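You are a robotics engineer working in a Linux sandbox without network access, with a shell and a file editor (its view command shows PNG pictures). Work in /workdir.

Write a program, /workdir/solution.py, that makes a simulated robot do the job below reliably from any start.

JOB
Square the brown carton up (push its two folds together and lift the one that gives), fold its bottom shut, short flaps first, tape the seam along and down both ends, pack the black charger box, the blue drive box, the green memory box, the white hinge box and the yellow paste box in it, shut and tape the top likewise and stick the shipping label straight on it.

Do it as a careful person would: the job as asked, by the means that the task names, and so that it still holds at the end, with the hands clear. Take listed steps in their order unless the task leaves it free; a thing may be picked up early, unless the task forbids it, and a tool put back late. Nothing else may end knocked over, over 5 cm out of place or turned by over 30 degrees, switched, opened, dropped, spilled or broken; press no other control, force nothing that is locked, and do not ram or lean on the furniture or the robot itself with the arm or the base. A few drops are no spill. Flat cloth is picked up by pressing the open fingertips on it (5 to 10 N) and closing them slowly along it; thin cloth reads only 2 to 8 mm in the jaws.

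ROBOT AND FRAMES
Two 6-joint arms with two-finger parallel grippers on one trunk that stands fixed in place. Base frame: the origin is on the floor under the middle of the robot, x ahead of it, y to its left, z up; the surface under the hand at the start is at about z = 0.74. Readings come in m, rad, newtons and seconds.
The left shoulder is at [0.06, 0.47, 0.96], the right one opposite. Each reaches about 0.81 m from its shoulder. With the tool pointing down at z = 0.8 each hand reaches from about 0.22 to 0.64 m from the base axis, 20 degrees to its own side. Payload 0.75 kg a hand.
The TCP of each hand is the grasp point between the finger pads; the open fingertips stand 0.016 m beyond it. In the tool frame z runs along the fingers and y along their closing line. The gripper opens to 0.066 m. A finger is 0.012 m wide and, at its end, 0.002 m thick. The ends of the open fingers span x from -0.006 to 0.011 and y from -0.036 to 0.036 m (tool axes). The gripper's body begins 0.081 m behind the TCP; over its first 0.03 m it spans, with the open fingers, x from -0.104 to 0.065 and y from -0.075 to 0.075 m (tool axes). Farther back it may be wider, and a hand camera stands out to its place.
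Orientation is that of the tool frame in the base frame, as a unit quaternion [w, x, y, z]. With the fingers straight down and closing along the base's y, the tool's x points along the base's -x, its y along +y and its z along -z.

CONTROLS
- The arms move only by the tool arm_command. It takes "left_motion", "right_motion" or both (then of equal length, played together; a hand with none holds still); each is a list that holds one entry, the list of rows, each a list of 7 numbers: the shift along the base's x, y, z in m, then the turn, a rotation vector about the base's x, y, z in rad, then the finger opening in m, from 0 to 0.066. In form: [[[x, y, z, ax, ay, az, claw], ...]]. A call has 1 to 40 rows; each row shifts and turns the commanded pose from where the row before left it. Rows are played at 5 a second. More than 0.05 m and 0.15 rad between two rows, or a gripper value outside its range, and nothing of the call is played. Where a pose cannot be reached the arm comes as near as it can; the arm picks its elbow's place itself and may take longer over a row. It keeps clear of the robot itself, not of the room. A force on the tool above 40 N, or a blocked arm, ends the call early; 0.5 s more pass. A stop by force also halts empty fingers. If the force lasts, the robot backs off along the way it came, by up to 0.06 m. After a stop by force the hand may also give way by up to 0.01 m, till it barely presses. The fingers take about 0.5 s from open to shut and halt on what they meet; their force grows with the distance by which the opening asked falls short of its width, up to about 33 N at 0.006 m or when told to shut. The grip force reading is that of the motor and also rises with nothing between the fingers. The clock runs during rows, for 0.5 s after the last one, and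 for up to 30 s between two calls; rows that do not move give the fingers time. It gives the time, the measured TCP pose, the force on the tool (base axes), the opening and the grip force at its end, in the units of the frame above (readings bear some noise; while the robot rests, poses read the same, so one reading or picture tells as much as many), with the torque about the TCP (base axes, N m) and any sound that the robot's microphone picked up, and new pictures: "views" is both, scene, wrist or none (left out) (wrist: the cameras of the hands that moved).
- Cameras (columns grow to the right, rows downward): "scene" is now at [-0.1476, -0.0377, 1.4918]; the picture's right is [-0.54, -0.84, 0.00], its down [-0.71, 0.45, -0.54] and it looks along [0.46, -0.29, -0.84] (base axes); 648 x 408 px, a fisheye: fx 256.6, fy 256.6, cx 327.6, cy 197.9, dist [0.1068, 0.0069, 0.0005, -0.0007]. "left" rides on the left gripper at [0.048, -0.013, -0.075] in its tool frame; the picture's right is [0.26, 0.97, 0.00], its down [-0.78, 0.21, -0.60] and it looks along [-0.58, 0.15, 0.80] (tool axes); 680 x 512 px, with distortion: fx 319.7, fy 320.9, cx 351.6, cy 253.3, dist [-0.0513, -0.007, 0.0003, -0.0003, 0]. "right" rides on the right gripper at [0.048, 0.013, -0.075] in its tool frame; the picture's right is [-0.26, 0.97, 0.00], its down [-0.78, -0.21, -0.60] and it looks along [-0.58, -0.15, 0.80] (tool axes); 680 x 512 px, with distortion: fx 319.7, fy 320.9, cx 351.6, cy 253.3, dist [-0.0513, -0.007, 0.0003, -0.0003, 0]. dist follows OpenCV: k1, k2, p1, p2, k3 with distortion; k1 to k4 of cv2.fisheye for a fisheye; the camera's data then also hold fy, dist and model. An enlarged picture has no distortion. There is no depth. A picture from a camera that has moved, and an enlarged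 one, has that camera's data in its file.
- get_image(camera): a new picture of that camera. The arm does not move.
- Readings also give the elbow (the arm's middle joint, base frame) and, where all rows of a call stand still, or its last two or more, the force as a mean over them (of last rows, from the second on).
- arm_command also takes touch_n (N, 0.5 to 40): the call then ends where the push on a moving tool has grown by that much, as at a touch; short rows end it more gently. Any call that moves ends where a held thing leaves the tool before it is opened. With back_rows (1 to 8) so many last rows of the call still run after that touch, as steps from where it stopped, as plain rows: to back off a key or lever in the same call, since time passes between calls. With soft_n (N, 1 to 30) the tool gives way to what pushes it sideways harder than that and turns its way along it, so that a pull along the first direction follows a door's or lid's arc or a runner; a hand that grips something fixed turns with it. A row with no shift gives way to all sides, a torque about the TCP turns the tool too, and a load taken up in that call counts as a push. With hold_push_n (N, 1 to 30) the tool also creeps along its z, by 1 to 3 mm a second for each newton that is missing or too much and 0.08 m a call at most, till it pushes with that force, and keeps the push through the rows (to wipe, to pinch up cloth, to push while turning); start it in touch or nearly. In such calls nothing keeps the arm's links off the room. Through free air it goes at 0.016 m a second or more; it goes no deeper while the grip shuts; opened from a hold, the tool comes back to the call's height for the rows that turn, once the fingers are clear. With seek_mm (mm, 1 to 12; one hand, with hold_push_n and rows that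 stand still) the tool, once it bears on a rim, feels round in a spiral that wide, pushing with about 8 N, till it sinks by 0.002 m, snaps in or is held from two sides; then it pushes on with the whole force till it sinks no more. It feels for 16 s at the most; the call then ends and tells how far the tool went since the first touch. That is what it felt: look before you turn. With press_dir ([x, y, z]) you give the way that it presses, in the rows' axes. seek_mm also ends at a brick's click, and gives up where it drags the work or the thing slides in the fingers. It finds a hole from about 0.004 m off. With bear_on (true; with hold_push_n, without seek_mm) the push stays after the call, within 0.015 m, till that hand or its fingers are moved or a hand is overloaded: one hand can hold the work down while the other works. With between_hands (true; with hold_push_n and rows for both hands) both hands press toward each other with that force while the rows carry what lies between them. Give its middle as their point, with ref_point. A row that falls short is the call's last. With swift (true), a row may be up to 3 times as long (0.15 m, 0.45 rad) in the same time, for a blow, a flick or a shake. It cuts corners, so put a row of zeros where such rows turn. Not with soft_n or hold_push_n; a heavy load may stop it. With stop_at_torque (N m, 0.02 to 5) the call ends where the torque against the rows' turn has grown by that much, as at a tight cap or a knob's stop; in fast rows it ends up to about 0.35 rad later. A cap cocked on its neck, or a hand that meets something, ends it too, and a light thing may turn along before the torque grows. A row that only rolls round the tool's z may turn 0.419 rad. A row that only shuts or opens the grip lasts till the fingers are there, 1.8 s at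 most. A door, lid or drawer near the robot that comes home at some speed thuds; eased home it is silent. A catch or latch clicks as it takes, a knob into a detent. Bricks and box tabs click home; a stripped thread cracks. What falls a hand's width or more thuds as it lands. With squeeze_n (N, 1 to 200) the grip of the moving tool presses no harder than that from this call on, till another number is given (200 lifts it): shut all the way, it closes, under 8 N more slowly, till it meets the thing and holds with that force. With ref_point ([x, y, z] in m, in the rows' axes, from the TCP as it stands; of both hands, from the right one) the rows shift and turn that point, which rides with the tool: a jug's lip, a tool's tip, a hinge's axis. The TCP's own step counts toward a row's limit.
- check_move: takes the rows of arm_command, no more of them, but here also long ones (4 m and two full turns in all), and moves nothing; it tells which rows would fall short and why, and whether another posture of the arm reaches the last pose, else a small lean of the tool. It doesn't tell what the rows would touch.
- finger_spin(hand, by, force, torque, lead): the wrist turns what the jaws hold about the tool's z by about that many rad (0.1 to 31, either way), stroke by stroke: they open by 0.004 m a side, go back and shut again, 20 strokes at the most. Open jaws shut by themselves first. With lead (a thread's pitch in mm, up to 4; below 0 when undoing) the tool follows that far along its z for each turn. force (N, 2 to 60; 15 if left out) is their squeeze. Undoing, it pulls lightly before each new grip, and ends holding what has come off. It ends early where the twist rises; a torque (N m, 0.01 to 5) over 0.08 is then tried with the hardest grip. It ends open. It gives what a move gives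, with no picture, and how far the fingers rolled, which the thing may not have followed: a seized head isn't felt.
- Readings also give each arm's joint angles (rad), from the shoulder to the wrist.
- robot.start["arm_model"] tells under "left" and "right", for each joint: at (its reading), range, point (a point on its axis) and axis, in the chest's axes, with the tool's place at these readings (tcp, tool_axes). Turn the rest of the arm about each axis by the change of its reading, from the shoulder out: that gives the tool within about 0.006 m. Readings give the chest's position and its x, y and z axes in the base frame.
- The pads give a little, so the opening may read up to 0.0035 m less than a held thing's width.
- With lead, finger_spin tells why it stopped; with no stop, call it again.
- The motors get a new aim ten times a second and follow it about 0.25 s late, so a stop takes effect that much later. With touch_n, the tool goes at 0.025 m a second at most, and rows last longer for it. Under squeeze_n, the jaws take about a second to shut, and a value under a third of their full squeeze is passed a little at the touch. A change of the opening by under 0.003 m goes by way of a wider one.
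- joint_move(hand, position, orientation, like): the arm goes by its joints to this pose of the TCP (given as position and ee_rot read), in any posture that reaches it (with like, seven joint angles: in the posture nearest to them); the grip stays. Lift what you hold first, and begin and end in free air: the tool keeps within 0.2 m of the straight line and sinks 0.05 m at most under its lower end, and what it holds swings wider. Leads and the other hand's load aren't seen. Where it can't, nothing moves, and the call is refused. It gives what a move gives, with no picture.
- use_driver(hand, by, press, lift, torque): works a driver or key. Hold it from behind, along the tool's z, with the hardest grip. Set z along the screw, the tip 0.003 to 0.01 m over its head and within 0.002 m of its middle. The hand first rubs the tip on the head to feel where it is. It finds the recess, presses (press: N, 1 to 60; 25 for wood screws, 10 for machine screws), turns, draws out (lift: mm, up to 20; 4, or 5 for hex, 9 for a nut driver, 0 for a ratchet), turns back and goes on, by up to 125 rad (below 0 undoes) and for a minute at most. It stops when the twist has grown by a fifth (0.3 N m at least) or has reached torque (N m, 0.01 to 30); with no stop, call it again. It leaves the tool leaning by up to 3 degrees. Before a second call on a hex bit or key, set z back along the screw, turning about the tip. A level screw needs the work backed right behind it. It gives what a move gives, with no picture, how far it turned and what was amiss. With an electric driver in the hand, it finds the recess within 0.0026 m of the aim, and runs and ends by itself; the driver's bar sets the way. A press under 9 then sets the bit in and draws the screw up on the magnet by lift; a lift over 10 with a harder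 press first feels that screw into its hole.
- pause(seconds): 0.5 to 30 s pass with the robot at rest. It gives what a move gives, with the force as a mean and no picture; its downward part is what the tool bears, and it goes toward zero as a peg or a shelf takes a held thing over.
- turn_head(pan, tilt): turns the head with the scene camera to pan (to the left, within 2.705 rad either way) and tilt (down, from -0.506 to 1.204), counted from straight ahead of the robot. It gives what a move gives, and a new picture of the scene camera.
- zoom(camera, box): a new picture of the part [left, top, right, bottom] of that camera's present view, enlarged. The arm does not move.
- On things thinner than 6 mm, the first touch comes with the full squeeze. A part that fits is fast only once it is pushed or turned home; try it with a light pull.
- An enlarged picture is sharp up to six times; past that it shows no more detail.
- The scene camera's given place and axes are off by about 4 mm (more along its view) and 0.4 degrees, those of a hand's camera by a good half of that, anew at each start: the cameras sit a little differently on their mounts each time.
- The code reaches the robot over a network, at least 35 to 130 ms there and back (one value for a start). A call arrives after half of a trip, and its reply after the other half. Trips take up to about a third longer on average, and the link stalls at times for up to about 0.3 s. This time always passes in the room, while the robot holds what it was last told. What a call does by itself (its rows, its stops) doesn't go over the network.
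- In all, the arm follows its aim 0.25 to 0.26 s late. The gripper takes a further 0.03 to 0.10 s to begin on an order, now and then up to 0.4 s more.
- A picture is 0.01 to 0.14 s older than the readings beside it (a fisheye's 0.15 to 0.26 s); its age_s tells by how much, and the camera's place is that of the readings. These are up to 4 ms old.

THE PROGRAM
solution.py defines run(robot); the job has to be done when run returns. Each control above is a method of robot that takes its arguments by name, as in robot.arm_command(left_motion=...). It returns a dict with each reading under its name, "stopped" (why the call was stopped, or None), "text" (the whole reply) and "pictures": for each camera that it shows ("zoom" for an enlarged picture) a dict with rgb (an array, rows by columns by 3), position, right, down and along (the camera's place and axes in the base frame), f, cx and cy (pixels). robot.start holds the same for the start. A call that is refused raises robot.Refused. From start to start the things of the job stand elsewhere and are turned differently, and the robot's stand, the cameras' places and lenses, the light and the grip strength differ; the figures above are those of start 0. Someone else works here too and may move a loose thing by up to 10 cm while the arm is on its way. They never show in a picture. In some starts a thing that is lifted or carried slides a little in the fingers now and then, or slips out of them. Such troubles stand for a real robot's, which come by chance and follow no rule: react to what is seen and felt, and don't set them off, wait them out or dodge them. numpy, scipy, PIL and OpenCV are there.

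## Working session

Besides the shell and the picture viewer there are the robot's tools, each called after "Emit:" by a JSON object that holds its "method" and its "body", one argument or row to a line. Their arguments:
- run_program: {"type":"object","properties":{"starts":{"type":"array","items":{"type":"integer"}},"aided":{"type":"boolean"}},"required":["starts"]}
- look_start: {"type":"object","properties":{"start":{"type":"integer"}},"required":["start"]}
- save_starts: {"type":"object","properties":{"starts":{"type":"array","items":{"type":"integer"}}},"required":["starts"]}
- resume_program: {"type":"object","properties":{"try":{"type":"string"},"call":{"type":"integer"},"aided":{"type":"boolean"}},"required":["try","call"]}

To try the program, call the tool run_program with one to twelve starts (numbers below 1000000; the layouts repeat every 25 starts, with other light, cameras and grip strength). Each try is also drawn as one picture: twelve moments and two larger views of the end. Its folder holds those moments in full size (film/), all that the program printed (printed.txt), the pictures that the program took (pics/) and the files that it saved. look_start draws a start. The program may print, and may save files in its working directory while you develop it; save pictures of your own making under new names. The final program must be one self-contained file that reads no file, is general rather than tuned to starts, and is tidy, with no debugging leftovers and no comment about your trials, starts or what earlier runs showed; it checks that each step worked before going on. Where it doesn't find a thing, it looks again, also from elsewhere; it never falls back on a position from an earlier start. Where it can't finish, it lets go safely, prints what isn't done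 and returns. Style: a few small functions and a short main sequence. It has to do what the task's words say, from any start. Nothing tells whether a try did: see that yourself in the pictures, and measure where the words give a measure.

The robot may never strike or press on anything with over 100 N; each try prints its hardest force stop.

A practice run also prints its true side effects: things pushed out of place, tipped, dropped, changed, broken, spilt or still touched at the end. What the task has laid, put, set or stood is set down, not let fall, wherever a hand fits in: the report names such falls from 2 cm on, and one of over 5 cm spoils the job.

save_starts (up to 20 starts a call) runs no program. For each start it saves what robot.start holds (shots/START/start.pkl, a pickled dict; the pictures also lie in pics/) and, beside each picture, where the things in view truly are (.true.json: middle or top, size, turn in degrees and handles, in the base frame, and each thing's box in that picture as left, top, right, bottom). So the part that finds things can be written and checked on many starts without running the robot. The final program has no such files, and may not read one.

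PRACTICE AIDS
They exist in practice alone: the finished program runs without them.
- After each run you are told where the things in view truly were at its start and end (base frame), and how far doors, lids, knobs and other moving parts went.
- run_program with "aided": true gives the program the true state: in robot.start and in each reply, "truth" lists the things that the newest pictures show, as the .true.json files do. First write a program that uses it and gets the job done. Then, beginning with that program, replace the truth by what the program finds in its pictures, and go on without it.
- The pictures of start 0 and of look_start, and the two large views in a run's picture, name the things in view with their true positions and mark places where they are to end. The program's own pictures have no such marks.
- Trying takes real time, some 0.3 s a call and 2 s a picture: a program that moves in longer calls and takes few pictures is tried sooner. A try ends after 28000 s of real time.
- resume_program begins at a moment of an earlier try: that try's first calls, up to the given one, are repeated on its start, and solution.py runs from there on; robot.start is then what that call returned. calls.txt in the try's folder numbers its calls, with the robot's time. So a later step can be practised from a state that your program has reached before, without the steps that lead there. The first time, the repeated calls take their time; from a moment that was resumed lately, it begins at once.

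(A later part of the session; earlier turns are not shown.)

```bash
cd /workdir; ls; wc -l src/*
```

```text
dev
pics
runs
shots
solution.py
src
start0
tmp
   237 src/10_geometry.py
   442 src/20_robot.py
   138 src/30_calibrate.py
    88 src/35_seeing.py
   157 src/40_things.py
   218 src/50_finding.py
   315 src/60_carton.py
   291 src/65_pack.py
   233 src/70_tape.py
    87 src/75_label.py
    64 src/90_main.py
  2270 total
```

```bash
cd /workdir; cat src/10_geometry.py src/20_robot.py
```

```text
import collections
import contextlib
import dataclasses
import functools
import itertools

import cv2
import numpy as np
from scipy import ndimage, optimize, sparse, spatial
from scipy.spatial.transform import Rotation

cv2.setNumThreads(1)

DEG = np.pi / 180
X, Y, Z = np.eye(3)
TABLE = 0.74
OPEN = 0.066
TIP = 0.016
HANDS = ("left", "right")


class Failed(Exception):
    """A step could not be done."""


class Slipped(Failed):
    """A held thing has left the fingers."""


# ---------------------------------------------------------------- geometry

def unit(v):
    v = np.asarray(v, float)
    return v / np.linalg.norm(v, axis=-1, keepdims=True)


def turn(vector):
    """Rotation matrices of rotation vectors."""
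    vector = np.array(vector, float)
    return Rotation.from_rotvec(vector.reshape(-1, 3)).as_matrix().reshape(vector.shape + (3,))


def turn_vector(matrix):
    return Rotation.from_matrix(np.array(matrix).reshape(-1, 3, 3)).as_rotvec().reshape(matrix.shape[:-1])


def pose(position=(0, 0, 0), rotation=np.eye(3)):
    result = np.zeros(np.broadcast_shapes(np.shape(position)[:-1], rotation.shape[:-2]) + (4, 4))
    result[..., :3, :3], result[..., :3, 3], result[..., 3, 3] = rotation, position, 1
    return result


def level(x, y, z, angle):
    """An upright frame, turned by an angle."""
    return pose([x, y, z], turn(angle * Z))


def inverse(frame):
    return pose(-frame[:3, :3].T @ frame[:3, 3], frame[:3, :3].T)


def place(frame, points):
    """Points given in a frame, or in each of many, in that frame's parent."""
    moved = np.asarray(points, float) @ frame[..., :3, :3].swapaxes(-1, -2)
    return moved + (frame[..., None, :3, 3] if np.ndim(points) > 1 else frame[..., :3, 3])


def shifted(frame, shift):
    return pose(frame[:3, 3] + shift, frame[:3, :3])


def turned(frame, vector, about):
    rotation = turn(vector)
    return pose(about + rotation @ (frame[:3, 3] - about), rotation @ frame[:3, :3])


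def gap(a, b):
    """Shift and turn that lead from pose a to pose b."""
    return np.concatenate([b[..., :3, 3] - a[..., :3, 3], turn_vector(b[..., :3, :3] @ a[..., :3, :3].swapaxes(-1, -2))], -1)


def nudged(frame, step):
    return pose(frame[..., :3, 3] + step[..., :3], turn(step[..., 3:]) @ frame[..., :3, :3])


def aim(along, closing):
    """Tool axes with the fingers along one direction, closing as nearly as can be along another."""
    z = unit(along)
    x = unit(np.cross(closing, z))
    return np.c_[x, np.cross(z, x), z]


def fingertips(point, axes, aside=0.0):
    """The tool pose with the fingers' end at a point, or that place on its end which lies so far along the closing line."""
    return pose(point - axes @ [0, aside, TIP], axes)


def heading(angle):
    return np.array([np.cos(angle), np.sin(angle), 0.0])


def bearing(v):
    return np.arctan2(v[..., 1], v[..., 0])


def wrap(angle, period=2 * np.pi):
    return (angle + period / 2) % period - period / 2


def lattice(low, high, counts):
    """Points that fill a box evenly."""
    return np.array(list(itertools.product(*map(np.linspace, low, high, counts))))


def block(centre, half):
    """Corners of a box."""
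    return lattice(np.subtract(centre, half), np.add(centre, half), (2, 2, 2))


def ring(middle, radius, count=12, begin=0.0):
    """Points round a level circle."""
    angles = begin + np.arange(count) * 2 * np.pi / count
    return middle + radius * np.c_[np.cos(angles), np.sin(angles), 0 * angles]


class Solid:
    """A box with its frame at its middle, and what it looks like."""

    def __init__(self, frame, half, look=None):
        self.frame, self.half, self.look = frame, np.array(half, float), look

    @property
    def middle(self):
        return self.frame[:3, 3]

    @property
    def corners(self):
        return place(self.frame, block(0, self.half))

    def distance(self, points):
        beyond = np.abs(place(inverse(self.frame), points)) - self.half
        return np.linalg.norm(np.maximum(beyond, 0), axis=-1) + np.minimum(beyond.max(-1), 0)

    def hides(self, eye, points):
        """Whether it stands between an eye and points."""
        begin, ends = place(inverse(self.frame), eye), place(inverse(self.frame), points)
        shares = np.array([(side * (self.half - 0.0008) - begin) / (ends - begin + 1e-9) for side in (-1, 1)])
        return np.maximum(shares.min(0).max(-1), 0) < np.minimum(shares.max(0).min(-1), 1)

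    def edges(self, step):
        """Pairs of points a millimetre apart along its edges."""
        ends = [(a, b) for a, b in itertools.combinations(block(0, self.half), 2) if (a != b).sum() == 1]
        points = [[a + (b - a) * (k + 0.5) / count + shift * unit(b - a) for shift in (0, 0.001)] for a, b in ends
                  for count in [round(np.linalg.norm(b - a) / step)] for k in range(count)]
        return place(self.frame, points)


class Disc(Solid):
    """A flat round face."""

    def __init__(self, middle, radius):
        super().__init__(pose(middle), [0.8 * radius, 0.8 * radius, 0.001])
        self.radius = radius

    def edges(self, step):
        return np.stack([ring(self.middle, self.radius, 32, shift / self.radius) for shift in (0, 0.001)], 1)


class View:
    """A picture with its lens and its camera's pose."""

    def __init__(self, picture):
        self.rgb = np.ascontiguousarray(picture["rgb"])
        self.model = picture.get("model")
        self.dist = np.array(picture["dist"], float) if self.model else np.zeros(5)
        self.focal = np.array([picture["f"], picture.get("fy", picture["f"])], float)
        self.centre = np.array([picture["cx"], picture["cy"]], float)
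        axes = Rotation.from_matrix(np.c_[picture["right"], picture["down"], picture["along"]])
        self.told = pose(picture["position"], axes.as_matrix())
        self.pose, self.balance, self.blind = self.told, 0, []

    @property
    def eye(self):
        return self.pose[:3, 3]

    def pixels(self, points):
        local = place(inverse(self.pose), points)
        flat = local[..., :2] / np.maximum(local[..., 2:], 1e-3)
        r2, k = (flat ** 2).sum(-1, keepdims=True) + 1e-12, self.dist
        if self.model == "fisheye":
            a = np.arctan(np.sqrt(r2))
            flat = flat * a * (1 + k[0] * a ** 2 + k[1] * a ** 4 + k[2] * a ** 6 + k[3] * a ** 8) / np.sqrt(r2)
        else:
            r2 = np.minimum(r2, 3.0)
            flat = flat * (1 + k[0] * r2 + k[1] * r2 ** 2)
        return flat * self.focal + self.centre

    def slopes(self, pixels):
        """Undistorted picture coordinates at unit depth."""
        flat = ((np.asarray(pixels, float) - self.centre) / self.focal).reshape(-1, 1, 2)
        undo = cv2.fisheye.undistortPoints if self.model == "fisheye" else cv2.undistortPoints
        return undo(flat, np.eye(3), self.dist).reshape(np.shape(pixels))

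    def rays(self, pixels):
        flat = self.slopes(pixels)
        return unit(np.concatenate([flat, np.ones_like(flat[..., :1])], -1) @ self.pose[:3, :3].T)

    def at_height(self, pixels, height):
        rays = self.rays(pixels)
        return self.eye + rays * (height - self.eye[2]) / rays[..., 2:]

    def shows(self, points, margin=2):
        pixels = self.pixels(points)
        inside = (pixels > margin) & (pixels < np.array(self.rgb.shape[1::-1]) - 1 - margin)
        return inside.all(-1) & (place(inverse(self.pose), points)[..., 2] > 0.02)

    def sample(self, points, image=None):
        """The picture's values at a two-dimensional array of points."""
        pixels = self.pixels(points).astype(np.float32)
        return cv2.remap(self.rgb if image is None else image, pixels, None, cv2.INTER_LINEAR)

    def tones(self):
        """Lightness, red over green and green over blue, as logarithms, against the table's; unknown where blind."""
        logs = np.log(cv2.GaussianBlur(self.rgb.astype(np.float32), (0, 0), 1) + 4)
        tones = logs @ np.float32([[1 / 3, 1, 0], [1 / 3, -1, 1], [1 / 3, 0, -1]]) - np.float32(self.balance)
        for points in self.blind:
            self.hide(points, tones)
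        return tones

    def hide(self, points, tones=None):
        """Make the part of the picture that these points span unknown."""
        outline = cv2.convexHull(self.pixels(points).astype(np.int32))
        cv2.fillConvexPoly(self.tones if tones is None else tones, outline, (np.nan,) * 3)

    def tones_at(self, pixels):
        return cv2.remap(self.tones, pixels.astype(np.float32), None, cv2.INTER_LINEAR, borderValue=(np.nan,) * 3)


# ---------------------------------------------------------------- arms and cameras

JOINTS = [0, 1, 3, 4, 5, 6]
UPPER_ARM, FOREARM, HAND = np.array([0.0595, 0, 0.3]), 0.3, 0.2
LINK_MASSES = (0.8, 0.6, 0.9)
# Spread of an arm's errors: joint offsets, sag of shoulder and elbow, its mount, two links' lengths, the camera's seat.
ARM_ERRORS = np.r_[np.array([1, 0.5, 0.5, 3, 3, 3, 0.08, 0.08, 0.25]) * DEG, 0.01, 0.003, 0.003, 0.25 * DEG, 0.25 * DEG,
                   0.0007, 0.0007, [0.0025] * 3, [0.25 * DEG] * 3]
AS_READ = 0 * ARM_ERRORS
HEAD_ERRORS = np.r_[0.003, 0.003, 0.005, [0.35 * DEG] * 3]
# How far a joint gives per N m, and how far friction holds it back, idle and per N m.
GIVE = np.array([14.5, 3.0, 2.7, 11.0, 8.0, 25.0]) / 1000
DRAG = np.array([[4.2, 2.0, 5.8, 1.8, 1.2, 4.5], [0.0, 1.5, 0.6, 0.0, 0.0, 0.0]]) / 1000
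# Points on the gripper's rail, its two cameras, its motor and one finger, in the tool frame.
GRIPPER = np.vstack([lattice([-0.033, -0.077, -0.098], [0.028, 0.077, -0.078], (3, 7, 2)),
                     lattice([0.042, -0.024, -0.094], [0.063, 0.024, -0.074], (2, 3, 2)),
                     [[x, y, z] for y in (-0.027, 0, 0.027) for x, z in
                      ((-0.108, -0.097), (-0.117, -0.119), (-0.075, -0.139), (-0.07, -0.112), (-0.042, -0.132))],
                     lattice([-0.028, -0.03, -0.19], [0.028, 0.03, -0.135], (2, 3, 3))])
FINGER = np.vstack([lattice([-w, 0, z], [w, t, z], (2, 2, 1)) for w, t, z in
                    ((0.006, 0.002, TIP), (0.011, 0.007, 0), (0.017, 0.013, -0.02), (0.027, 0.021, -0.048))])

FINGER_SHADE = np.vstack([FINGER + [0.004, -0.002, 0.001], FINGER * 1.2, block([0, 0.013, -0.062], [0.032, 0.017, 0])])
GRAIN = 0.0015
TABLE_GRID = np.stack(np.meshgrid(np.arange(0.19, 0.95, GRAIN), np.arange(-0.85, 0.75, GRAIN), TABLE, indexing="ij"), -1)[:, :, 0]

Aim = collections.namedtuple("Aim", "pose opening push", defaults=(None, None, None))
Sweep = collections.namedtuple("Sweep", "score points")


class Plan(collections.namedtuple("Plan", "score arm choice run postures opening")):
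    """A run of one arm; its score is 1 with ample room and below 0 if it cannot be done."""

    @property
    def points(self):
        return np.vstack(self.arm.outline(self.postures, self.opening))


class Arm:
    """One arm's kinematics, its calibration and what it was last told."""

    def __init__(self, name, start):
        model = start["arm_model"][name]
        self.name = name
        self.side = 1 if name == "left" else -1
        self.limits = np.array(model["range"])[JOINTS].T
        self.shoulder = np.array(model["point"][1]) + start["chest position"]
        self.errors = AS_READ
        self.read(start)
        self.seat = inverse(self.reading) @ View(start["pictures"][name]).told
        self.carry()
        self.opening, self.push = OPEN, np.zeros(3)
        self.command, self.goal, self.plan, self.trend = self.reading, self.pose, self.joints, np.zeros(6)

    def read(self, reply):
        w, x, y, z = reply[self.name + "_ee_rot"]
        self.reading = pose(reply[self.name + "_position"], Rotation.from_quat([x, y, z, w]).as_matrix())
        self.joints = self.solve(self.reading, np.array(reply[self.name + "_joint angles"])[JOINTS])[0]
        self.width = reply[self.name + "_width"]
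        self.force = np.array(reply[self.name + "_force"])

    def carry(self, points=np.zeros((0, 3)), up=0 * Z, weight=0.0, middle=0 * Z, contact=TIP * Z):
        """Note what the hand holds, in the tool frame: its outline, its upper side, its weight and where it bears on the work."""
        self.carried, self.up, self.load, self.contact = points, up, (weight, middle), contact

    @property
    def holds(self):
        """Whether the fingers are held apart by a load."""
        return len(self.carried) > 0 and self.width > self.opening + 0.003

    def build(self, errors):
        """The shoulder's frame, the upper arm and the forearm's length."""
        return pose(self.shoulder + errors[9:12], turn([*errors[12:14], 0])), UPPER_ARM + errors[14] * Z, FOREARM + errors[15]

    def chain(self, joints, errors=AS_READ):
        """Tool pose, and each joint's point and axis, at these angles."""
        roll = -self.side * Z
        own_axes = np.array([roll, Y, Y, roll, Y, roll])
        turns = turn(own_axes * joints[..., None])
        mount, upper_arm, forearm = self.build(errors)
        rotation, point, points, axes = mount[:3, :3], mount[:3, 3] + 0 * joints[..., :3], [], []
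        for k, link in enumerate((0 * Z, upper_arm, forearm * Z, 0 * Z, 0 * Z, HAND * Z)):
            rotation = rotation @ turns[..., k, :, :]
            points.append(point)
            axes.append(rotation @ own_axes[k])
            point = point + rotation @ link
        return pose(point, rotation), np.stack(points, -2), np.stack(axes, -2)

    def solve(self, target, near, errors=AS_READ):
        """The joint angles for a tool pose that are nearest to the given ones, and how much reach is to spare."""
        mount, upper_arm, forearm = self.build(errors)
        target = inverse(mount) @ target
        wrist = place(target, -HAND * Z)
        reach, swing = np.linalg.norm(wrist, axis=-1), bearing(wrist)
        upper, offset = np.linalg.norm(upper_arm), np.arctan2(upper_arm[0], upper_arm[2])
        bend = np.arccos(np.clip((reach ** 2 - upper ** 2 - forearm ** 2) / (2 * upper * forearm), -1, 1))
        lean = np.arccos(wrist[..., 2] / reach) - np.arctan2(forearm * np.sin(bend), upper + forearm * np.cos(bend))
        rest = turn(-Y * (lean + bend)[..., None]) @ turn(-Z * swing[..., None]) @ target[..., :3, :3]
        joints = np.stack([-self.side * swing, lean - offset, bend + offset, -self.side * bearing(rest[..., 2]),
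                           np.arccos(np.clip(rest[..., 2, 2], -1, 1)),
                           -self.side * np.arctan2(rest[..., 2, 1], -rest[..., 2, 0])], -1)
        one, other = wrap(joints - near), wrap(flipped(joints) - near)
        return near + np.where((one ** 2 - other ** 2).sum(-1, keepdims=True) < 0, one, other), upper + forearm - reach

    def weight(self, joints):
        """The torque of the arm's own weight on each joint."""
        tool, points, axes = self.chain(joints)
        centres = [points[..., 1:3, :].mean(-2), points[..., 2:4, :].mean(-2), place(tool, -0.11 * Z)]
        return sum(-9.81 * mass * np.cross(axes, centre[..., None, :] - points)[..., 2] * (np.arange(6) <= last)
< truncated lines 349-408 >
...(joints - self.plan) / 0.002, -1, 1)
        tool, points, axes = self.chain(joints)
        torque = self.weight(joints)
        for force, point in ((-self.load[0] * Z, self.load[1]), (-aim.push, self.contact)):
            torque += (axes * np.cross(place(tool, point) - points, force)).sum(1)
        lead = self.trend * (DRAG[0] + DRAG[1] * np.abs(torque)) - GIVE * torque
        step = gap(self.command, self.chain(joints + lead)[0])
        step /= max(1, np.linalg.norm(step[:3]) / 0.049, np.linalg.norm(step[3:]) / 0.148)
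        self.command, self.plan = nudged(self.command, step), joints
        self.goal, self.opening, self.push = aim
        return np.r_[step, np.clip(aim.opening, 0, OPEN)].tolist()


def flipped(joints):
    """The other posture of the wrist that gives the same tool pose."""
    return joints * [1, 1, 1, 1, -1, 1] + [0, 0, 0, np.pi, 0, np.pi]


def as_aim(target):
    return target if isinstance(target, Aim) else Aim(target)


def densified(runs):
    """Runs of poses with so many put between that no step is long."""
    steps = gap(runs[:, :-1], runs[:, 1:])
    lengths = np.maximum(np.linalg.norm(steps[..., :3], axis=-1) / 0.04, np.linalg.norm(steps[..., 3:], axis=-1) / 0.2)
    between = [nudged(runs[:, k], steps[:, k] * share) for k, length in enumerate(lengths.max(0))
               for share in np.linspace(0, 1, int(length) + 2)[1:]]
    return np.stack([runs[:, 0]] + between, 1)


def thinned(aims, begin):
    """Those of a path's aims that lie about a row apart."""
    kept = []
    for aim, following in zip(aims, aims[1:]):
        step = gap(kept[-1].pose if kept else begin, following.pose)
        if np.linalg.norm(step[:3]) > 0.048 or np.linalg.norm(step[3:]) > 0.144:
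            kept.append(aim)
    return kept + aims[-1:]


def displaced(plan, change):
    """The plan with its run moved along with the thing that it works on."""
    return plan._replace(run=[aim._replace(pose=change @ aim.pose) for aim in plan.run])


def sound(plans, enough=0.12):
    return all(plan.score > enough for plan in plans)


def best_option(options, plans_for, patience=150):
    """The option whose worst plan is best, after that plan's score. The longer the search, the less is enough."""
    best, effort = (0, None), 0
    for option in options:
        worst = np.inf
        for plan in plans_for(option):
            worst, effort = min(worst, plan.score), effort + isinstance(plan, Plan)
            if worst <= best[0]:
                break
        best = max(best, (worst, option), key=lambda entry: entry[0])
        if best[0] > 0.3 * (1 - effort / patience):
            break
    return best


class Rig:
    """The robot, moved and read in true coordinates, and the solids that it knows of."""

    def __init__(self, robot):
        self.robot = robot
        self.left, self.right = (Arm(name, robot.start) for name in HANDS)
        self.arms = (self.left, self.right)
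        self.head_errors = np.zeros(6)
        self.balance = collections.defaultdict(float)
        self.heard = ""
        self.world = {"table": Solid(pose([0.6, 0, TABLE - 0.05]), [0.5, 1.5, 0.05]),
                      "trunk": Solid(pose([-0.1, 0, 0.6]), [0.275, 0.65, 0.24]),
                      "mast": Solid(pose([-0.25, 0, 1.2]), [0.12, 0.12, 0.5])}

    def other(self, arm):
        return self.right if arm is self.left else self.left

    def call(self, control, **arguments):
        try:
            reply = getattr(self.robot, control)(**arguments)
        except self.robot.Refused as refusal:
            raise Failed(f"the robot refused a call ({refusal})") from None
        self.heard += "".join(line for line in reply["text"].splitlines() if line.startswith("heard"))
        if "left_position" in reply:
            for arm in self.arms:
                arm.read(reply)
        return reply

    def move(self, paths, speed=0.2, spin=0.6, rest=1, gently=False, **options):
        """Play {arm: [pose or Aim, ...]} together; gently, each stage ends at a creep."""
        tracks = {arm: [Aim(arm.goal, arm.opening, arm.push)] for arm in paths}
        for stage in zip(*paths.values()):
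            begins = [track[-1] for track in tracks.values()]
            ends = [Aim(*(old if new is None else new for old, new in zip(begin, as_aim(end)))) for begin, end in zip(begins, stage)]
            gaps = [gap(begin.pose, end.pose) for begin, end in zip(begins, ends)]
            seconds = max(max(np.linalg.norm(g[:3]) / speed, np.linalg.norm(g[3:]) / spin,
                              np.linalg.norm(end.push - begin.push) / 15) for g, begin, end in zip(gaps, begins, ends))
            count = max(1, int(np.ceil(5 * seconds - 0.05)))
            shares = np.arange(1, count + 1) / count
            if gently:
                creep = 1 - np.array([0.01, 0.006, 0.0035, 0.0015, 0]) / max(0.012, *(np.linalg.norm(g[:3]) for g in gaps))
                shares = np.r_[shares[shares < creep[0]], creep]
            for track, begin, end, g in zip(tracks.values(), begins, ends, gaps):
                track += [Aim(nudged(begin.pose, g * s), *(a + (b - a) * s for a, b in zip(begin[1:], end[1:]))) for s in shares]
        tracks = {arm: track[1:] + track[-1:] * rest for arm, track in tracks.items()}
        total = len(next(iter(tracks.values())))
        for part in np.array_split(np.arange(total), -(-total // 40)):
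            motions = {arm.name + "_motion": [[arm.row(track[k]) for k in part]] for arm, track in tracks.items()}
            self.check(self.call("arm_command", **motions, **options), paths)

    def check(self, reply, arms):
        """Go on only if a move ran to its end."""
        reason = reply["stopped"] or "out of reach" * ("out of reach" in reply["text"])
        if reason:
            for arm in arms:
                self.sync(arm)
            raise (Slipped if "left the tool" in reason else Failed)(f"a move was cut short ({reason})")

    def hop(self, arm, joints):
        """Send the arm to a posture by its joints; the robot's commanded pose is then the one kept here."""
        arm.command, arm.plan, arm.trend = arm.chain(joints)[0], joints, np.zeros(6)
        arm.row(Aim(arm.true_pose(joints), arm.opening, np.zeros(3)))
        x, y, z, w = Rotation.from_matrix(arm.command[:3, :3]).as_quat()
        return self.call("joint_move", hand=arm.name, position=arm.command[:3, 3].tolist(), orientation=[w, x, y, z],
                         like=np.insert(joints, 2, 0).tolist())

    def sync(self, arm):
        """Tell the arm to stay where it is."""
        self.hop(arm, arm.joints)

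    def grip(self, arm, opening, **options):
        self.move({arm: [Aim(opening=opening)]}, rest=3, **options)

    @contextlib.contextmanager
    def supposing(self, changes):
        """Plan for a while as if these solids were in the world; None takes one out."""
        kept = self.world
        self.world = {name: solid for name, solid in {**kept, **changes}.items() if solid}
        try:
            yield
        finally:
            self.world = kept

    def room(self, points, ignore=()):
        """How far each point is from the nearest solid."""
        return np.min([solid.distance(points) for name, solid in self.world.items() if name not in ignore], axis=0)

    def sweep(self, points):
        """How much room the carton has where it takes up these points."""
        points = np.reshape(points, (-1, 3))
        return Sweep(self.room(points, ("table", "carton")).min() / 0.03, points)

    def clearance(self, arm, postures, opening, touch=(), beside=None):
        """How far the arm keeps from the other arm and from all solids, but for those that its fingers may touch."""
        other = self.other(arm)
        links, body, ends = arm.outline(postures, opening)
        theirs = other.outline(*((beside.postures, beside.opening) if beside else (other.plan, other.opening)))
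        gaps = [self.room(links).min() - 0.04, self.room(body).min(), self.room(ends, touch).min()]
        for points, radius in ((theirs[0], 0.045), (np.vstack(theirs[1:]), 0.008)):
            tree = spatial.cKDTree(points)
            gaps += [tree.query(mine, distance_upper_bound=0.14)[0].min() - radius - own
                     for mine, own in ((links, 0.04), (np.vstack([body, ends]), 0))]
        return min(gaps)

    def plan(self, arm, make, opening, touch=(), beside=None, onward=False, **choices):
        """Of the runs that make gives for all choices, each listed best first, the one with the most to spare."""
        ranks = list(itertools.product(*(range(len(values)) for values in choices.values())))
        picks = [{name: values[k] for (name, values), k in zip(choices.items(), rank)} for rank in ranks]
        runs = [[as_aim(target) for target in make(**pick)] for pick in picks]
        poses = np.array([[arm.goal] * onward + [aim.pose for aim in run if aim.pose is not None] for run in runs])
        postures, margins = arm.follow(densified(poses), onward)
        cost = 0.05 * np.array([sum(rank) for rank in ranks]) + 0.04 * np.abs(postures[:, :, 0] - arm.plan).max(-1)
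        merit = lambda spare, cost: np.where(spare < 0, spare - cost / 100, np.minimum(spare, 1) / (1 + cost))
        hopes, best = merit(margins / 0.25, cost), Plan(-np.inf, *[None] * 5)
        for wrist, k in zip(*np.unravel_index(np.argsort(-hopes, axis=None), hopes.shape)):
            if hopes[wrist, k] <= best.score or hopes[wrist, k] < 0 and best.arm:
                break
            spare = min(margins[wrist, k] / 0.25, self.clearance(arm, postures[wrist, k], opening, touch, beside) / 0.025)
            if merit(spare, cost[wrist, k]) > best.score:
                best = Plan(float(merit(spare, cost[wrist, k])), arm, picks[k], runs[k], postures[wrist, k], opening)
        note("plan", make.__qualname__, arm.name, best.score, best.choice)
        return best

    def find_way(self, arm, goal, opening):
        """Postures that lead to the goal clear of everything, by way of one or two others if need be, and overturn no load."""
        chance, best = np.random.default_rng(0), (-np.inf, None)
        clear = lambda postures: self.clearance(arm, np.array(postures), max(opening, arm.opening))
        upright = lambda postures: (arm.true_pose(np.array(postures))[:, 2, :3] @ arm.up).min()
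        wanted, lowest = min(0.025, clear([arm.plan, goal]) - 0.003), min(0.65, upright([arm.plan, goal])) - 0.15
        for trial in range(400):
            shares = np.sort(chance.random(0 if trial == 0 else 1 + trial % 2))
            spread = min(1, 0.15 + trial / 100) * np.array([0.5, 0.4, 0.4, 0.6, 0.5, 0.5])
            stops = [np.clip(arm.plan + (goal - arm.plan) * share + spread * (chance.normal(size=6) - [0, 1, 0, 0, 0, 0]),
                             arm.limits[0] + 0.1, arm.limits[1] - 0.1) for share in shares]
            if stops and (upright(stops) < lowest or clear(stops) < 0.03):
                continue
            way = np.vstack([np.linspace(a, b, 2 + int(np.abs(b - a).max() / 0.08))[1:]
                             for a, b in zip([arm.plan] + stops, stops + [goal])])
            best = max(best, (clear(way) - 0.05 * max(0, lowest - upright(way)), way), key=lambda entry: entry[0])
            if best[0] >= wanted:
                break
        note("way", arm.name, trial, best[0], wanted)
        if best[0] < wanted - 0.015:
            raise Failed(f"the {arm.name} arm finds no clear way")
        return best[1]

    def travel(self, arm, goal, opening):
        """Bring the arm through free air to a posture; rows of poses cannot take it through a straight wrist."""
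        way = self.find_way(arm, goal, opening)
        straight = np.abs(way[:, 4]) < 0.2
        straight[1:] |= straight[:-1]
        straight[0] = False
        for part in np.split(np.arange(len(way)), np.flatnonzero(np.diff(straight)) + 1):
            if straight[part[0]]:
                for joints in way[part[::-6][::-1]]:
                    self.check(self.hop(arm, joints), [arm])
            else:
                aims = [Aim(target, opening) for target in arm.true_pose(way[part])]
                self.move({arm: thinned(aims, arm.goal)}, speed=0.24, spin=0.72, rest=2)

    def enter(self, *plans):
        """Bring the arms to where their plans begin."""
        for plan in plans:
            if plan.score < 0:
                raise Failed(f"the {plan.arm.name} arm cannot get at its work")
        for plan in plans:
            self.travel(plan.arm, plan.postures[0], plan.opening if not len(plan.arm.carried) else plan.arm.opening)

    def play(self, plans, part, **options):
        """Play a slice of the plans' runs together."""
        self.move({plan.arm: plan.run[part] for plan in plans}, **options)

    def look(self, arm):
        """A picture of a hand's camera, at its true pose."""
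        view = View(self.call("get_image", camera=arm.name)["pictures"][arm.name])
        view.arm, view.joints, view.seat = arm, arm.joints, inverse(arm.reading) @ view.told
        view.pose, view.balance = arm.camera_pose(view, arm.errors), self.balance[arm.name]
        view.blind = arm.shades()[:2] + [points for points in self.other(arm).shades() if view.shows(points, -300).all()]
        return view

    def turn_head(self, pan, tilt):
        self.overview = View(self.call("turn_head", pan=pan, tilt=tilt)["pictures"]["scene"])
        return self.overview

    def survey(self, points):
        """An enlarged picture of the head's camera that holds these points, at its true pose."""
        pixels = self.overview.pixels(points).reshape(-1, 2)
        middle, half = (pixels.max(0) + pixels.min(0)) / 2, np.ptp(pixels, axis=0).max() / 2
        size = np.array(self.overview.rgb.shape[1::-1])
        box = np.r_[np.maximum(middle - half, 0), np.minimum(middle + half, size)]
        view = View(self.call("zoom", camera="scene", box=[int(v) for v in box])["pictures"]["zoom"])
        view.arm = None
        view.pose, view.balance = view.told @ pose(self.head_errors[:3], turn(self.head_errors[3:])), self.balance["head"]
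        view.blind = [block([0.14, 0, 0.82], [0.034, 0.61, 0.016])] + self.left.shades() + self.right.shades()
        return view

    def panorama(self):
        """The whole table as the head would see it if it looked straight down."""
        tiles = [self.survey(block([x, y, TABLE], [0.19, 0.21, 0])) for x in (0.76, 0.4) for y in (-0.65, 0.55, -0.25, 0.15)]
        eye, focal = tiles[0].eye, (tiles[0].eye[2] - TABLE) / GRAIN
        view = View(dict(rgb=np.zeros(TABLE_GRID.shape, np.uint8), f=focal, position=eye, right=Y, down=X, along=-Z,
                         **dict(zip(("cy", "cx"), (eye - TABLE_GRID[0, 0]) / GRAIN))))
        for tile in tiles:
            shown = tile.shows(TABLE_GRID)
            view.rgb[shown] = tile.sample(TABLE_GRID)[shown]
        view.arm, view.balance, view.blind = None, tile.balance, tile.blind
        return view
```

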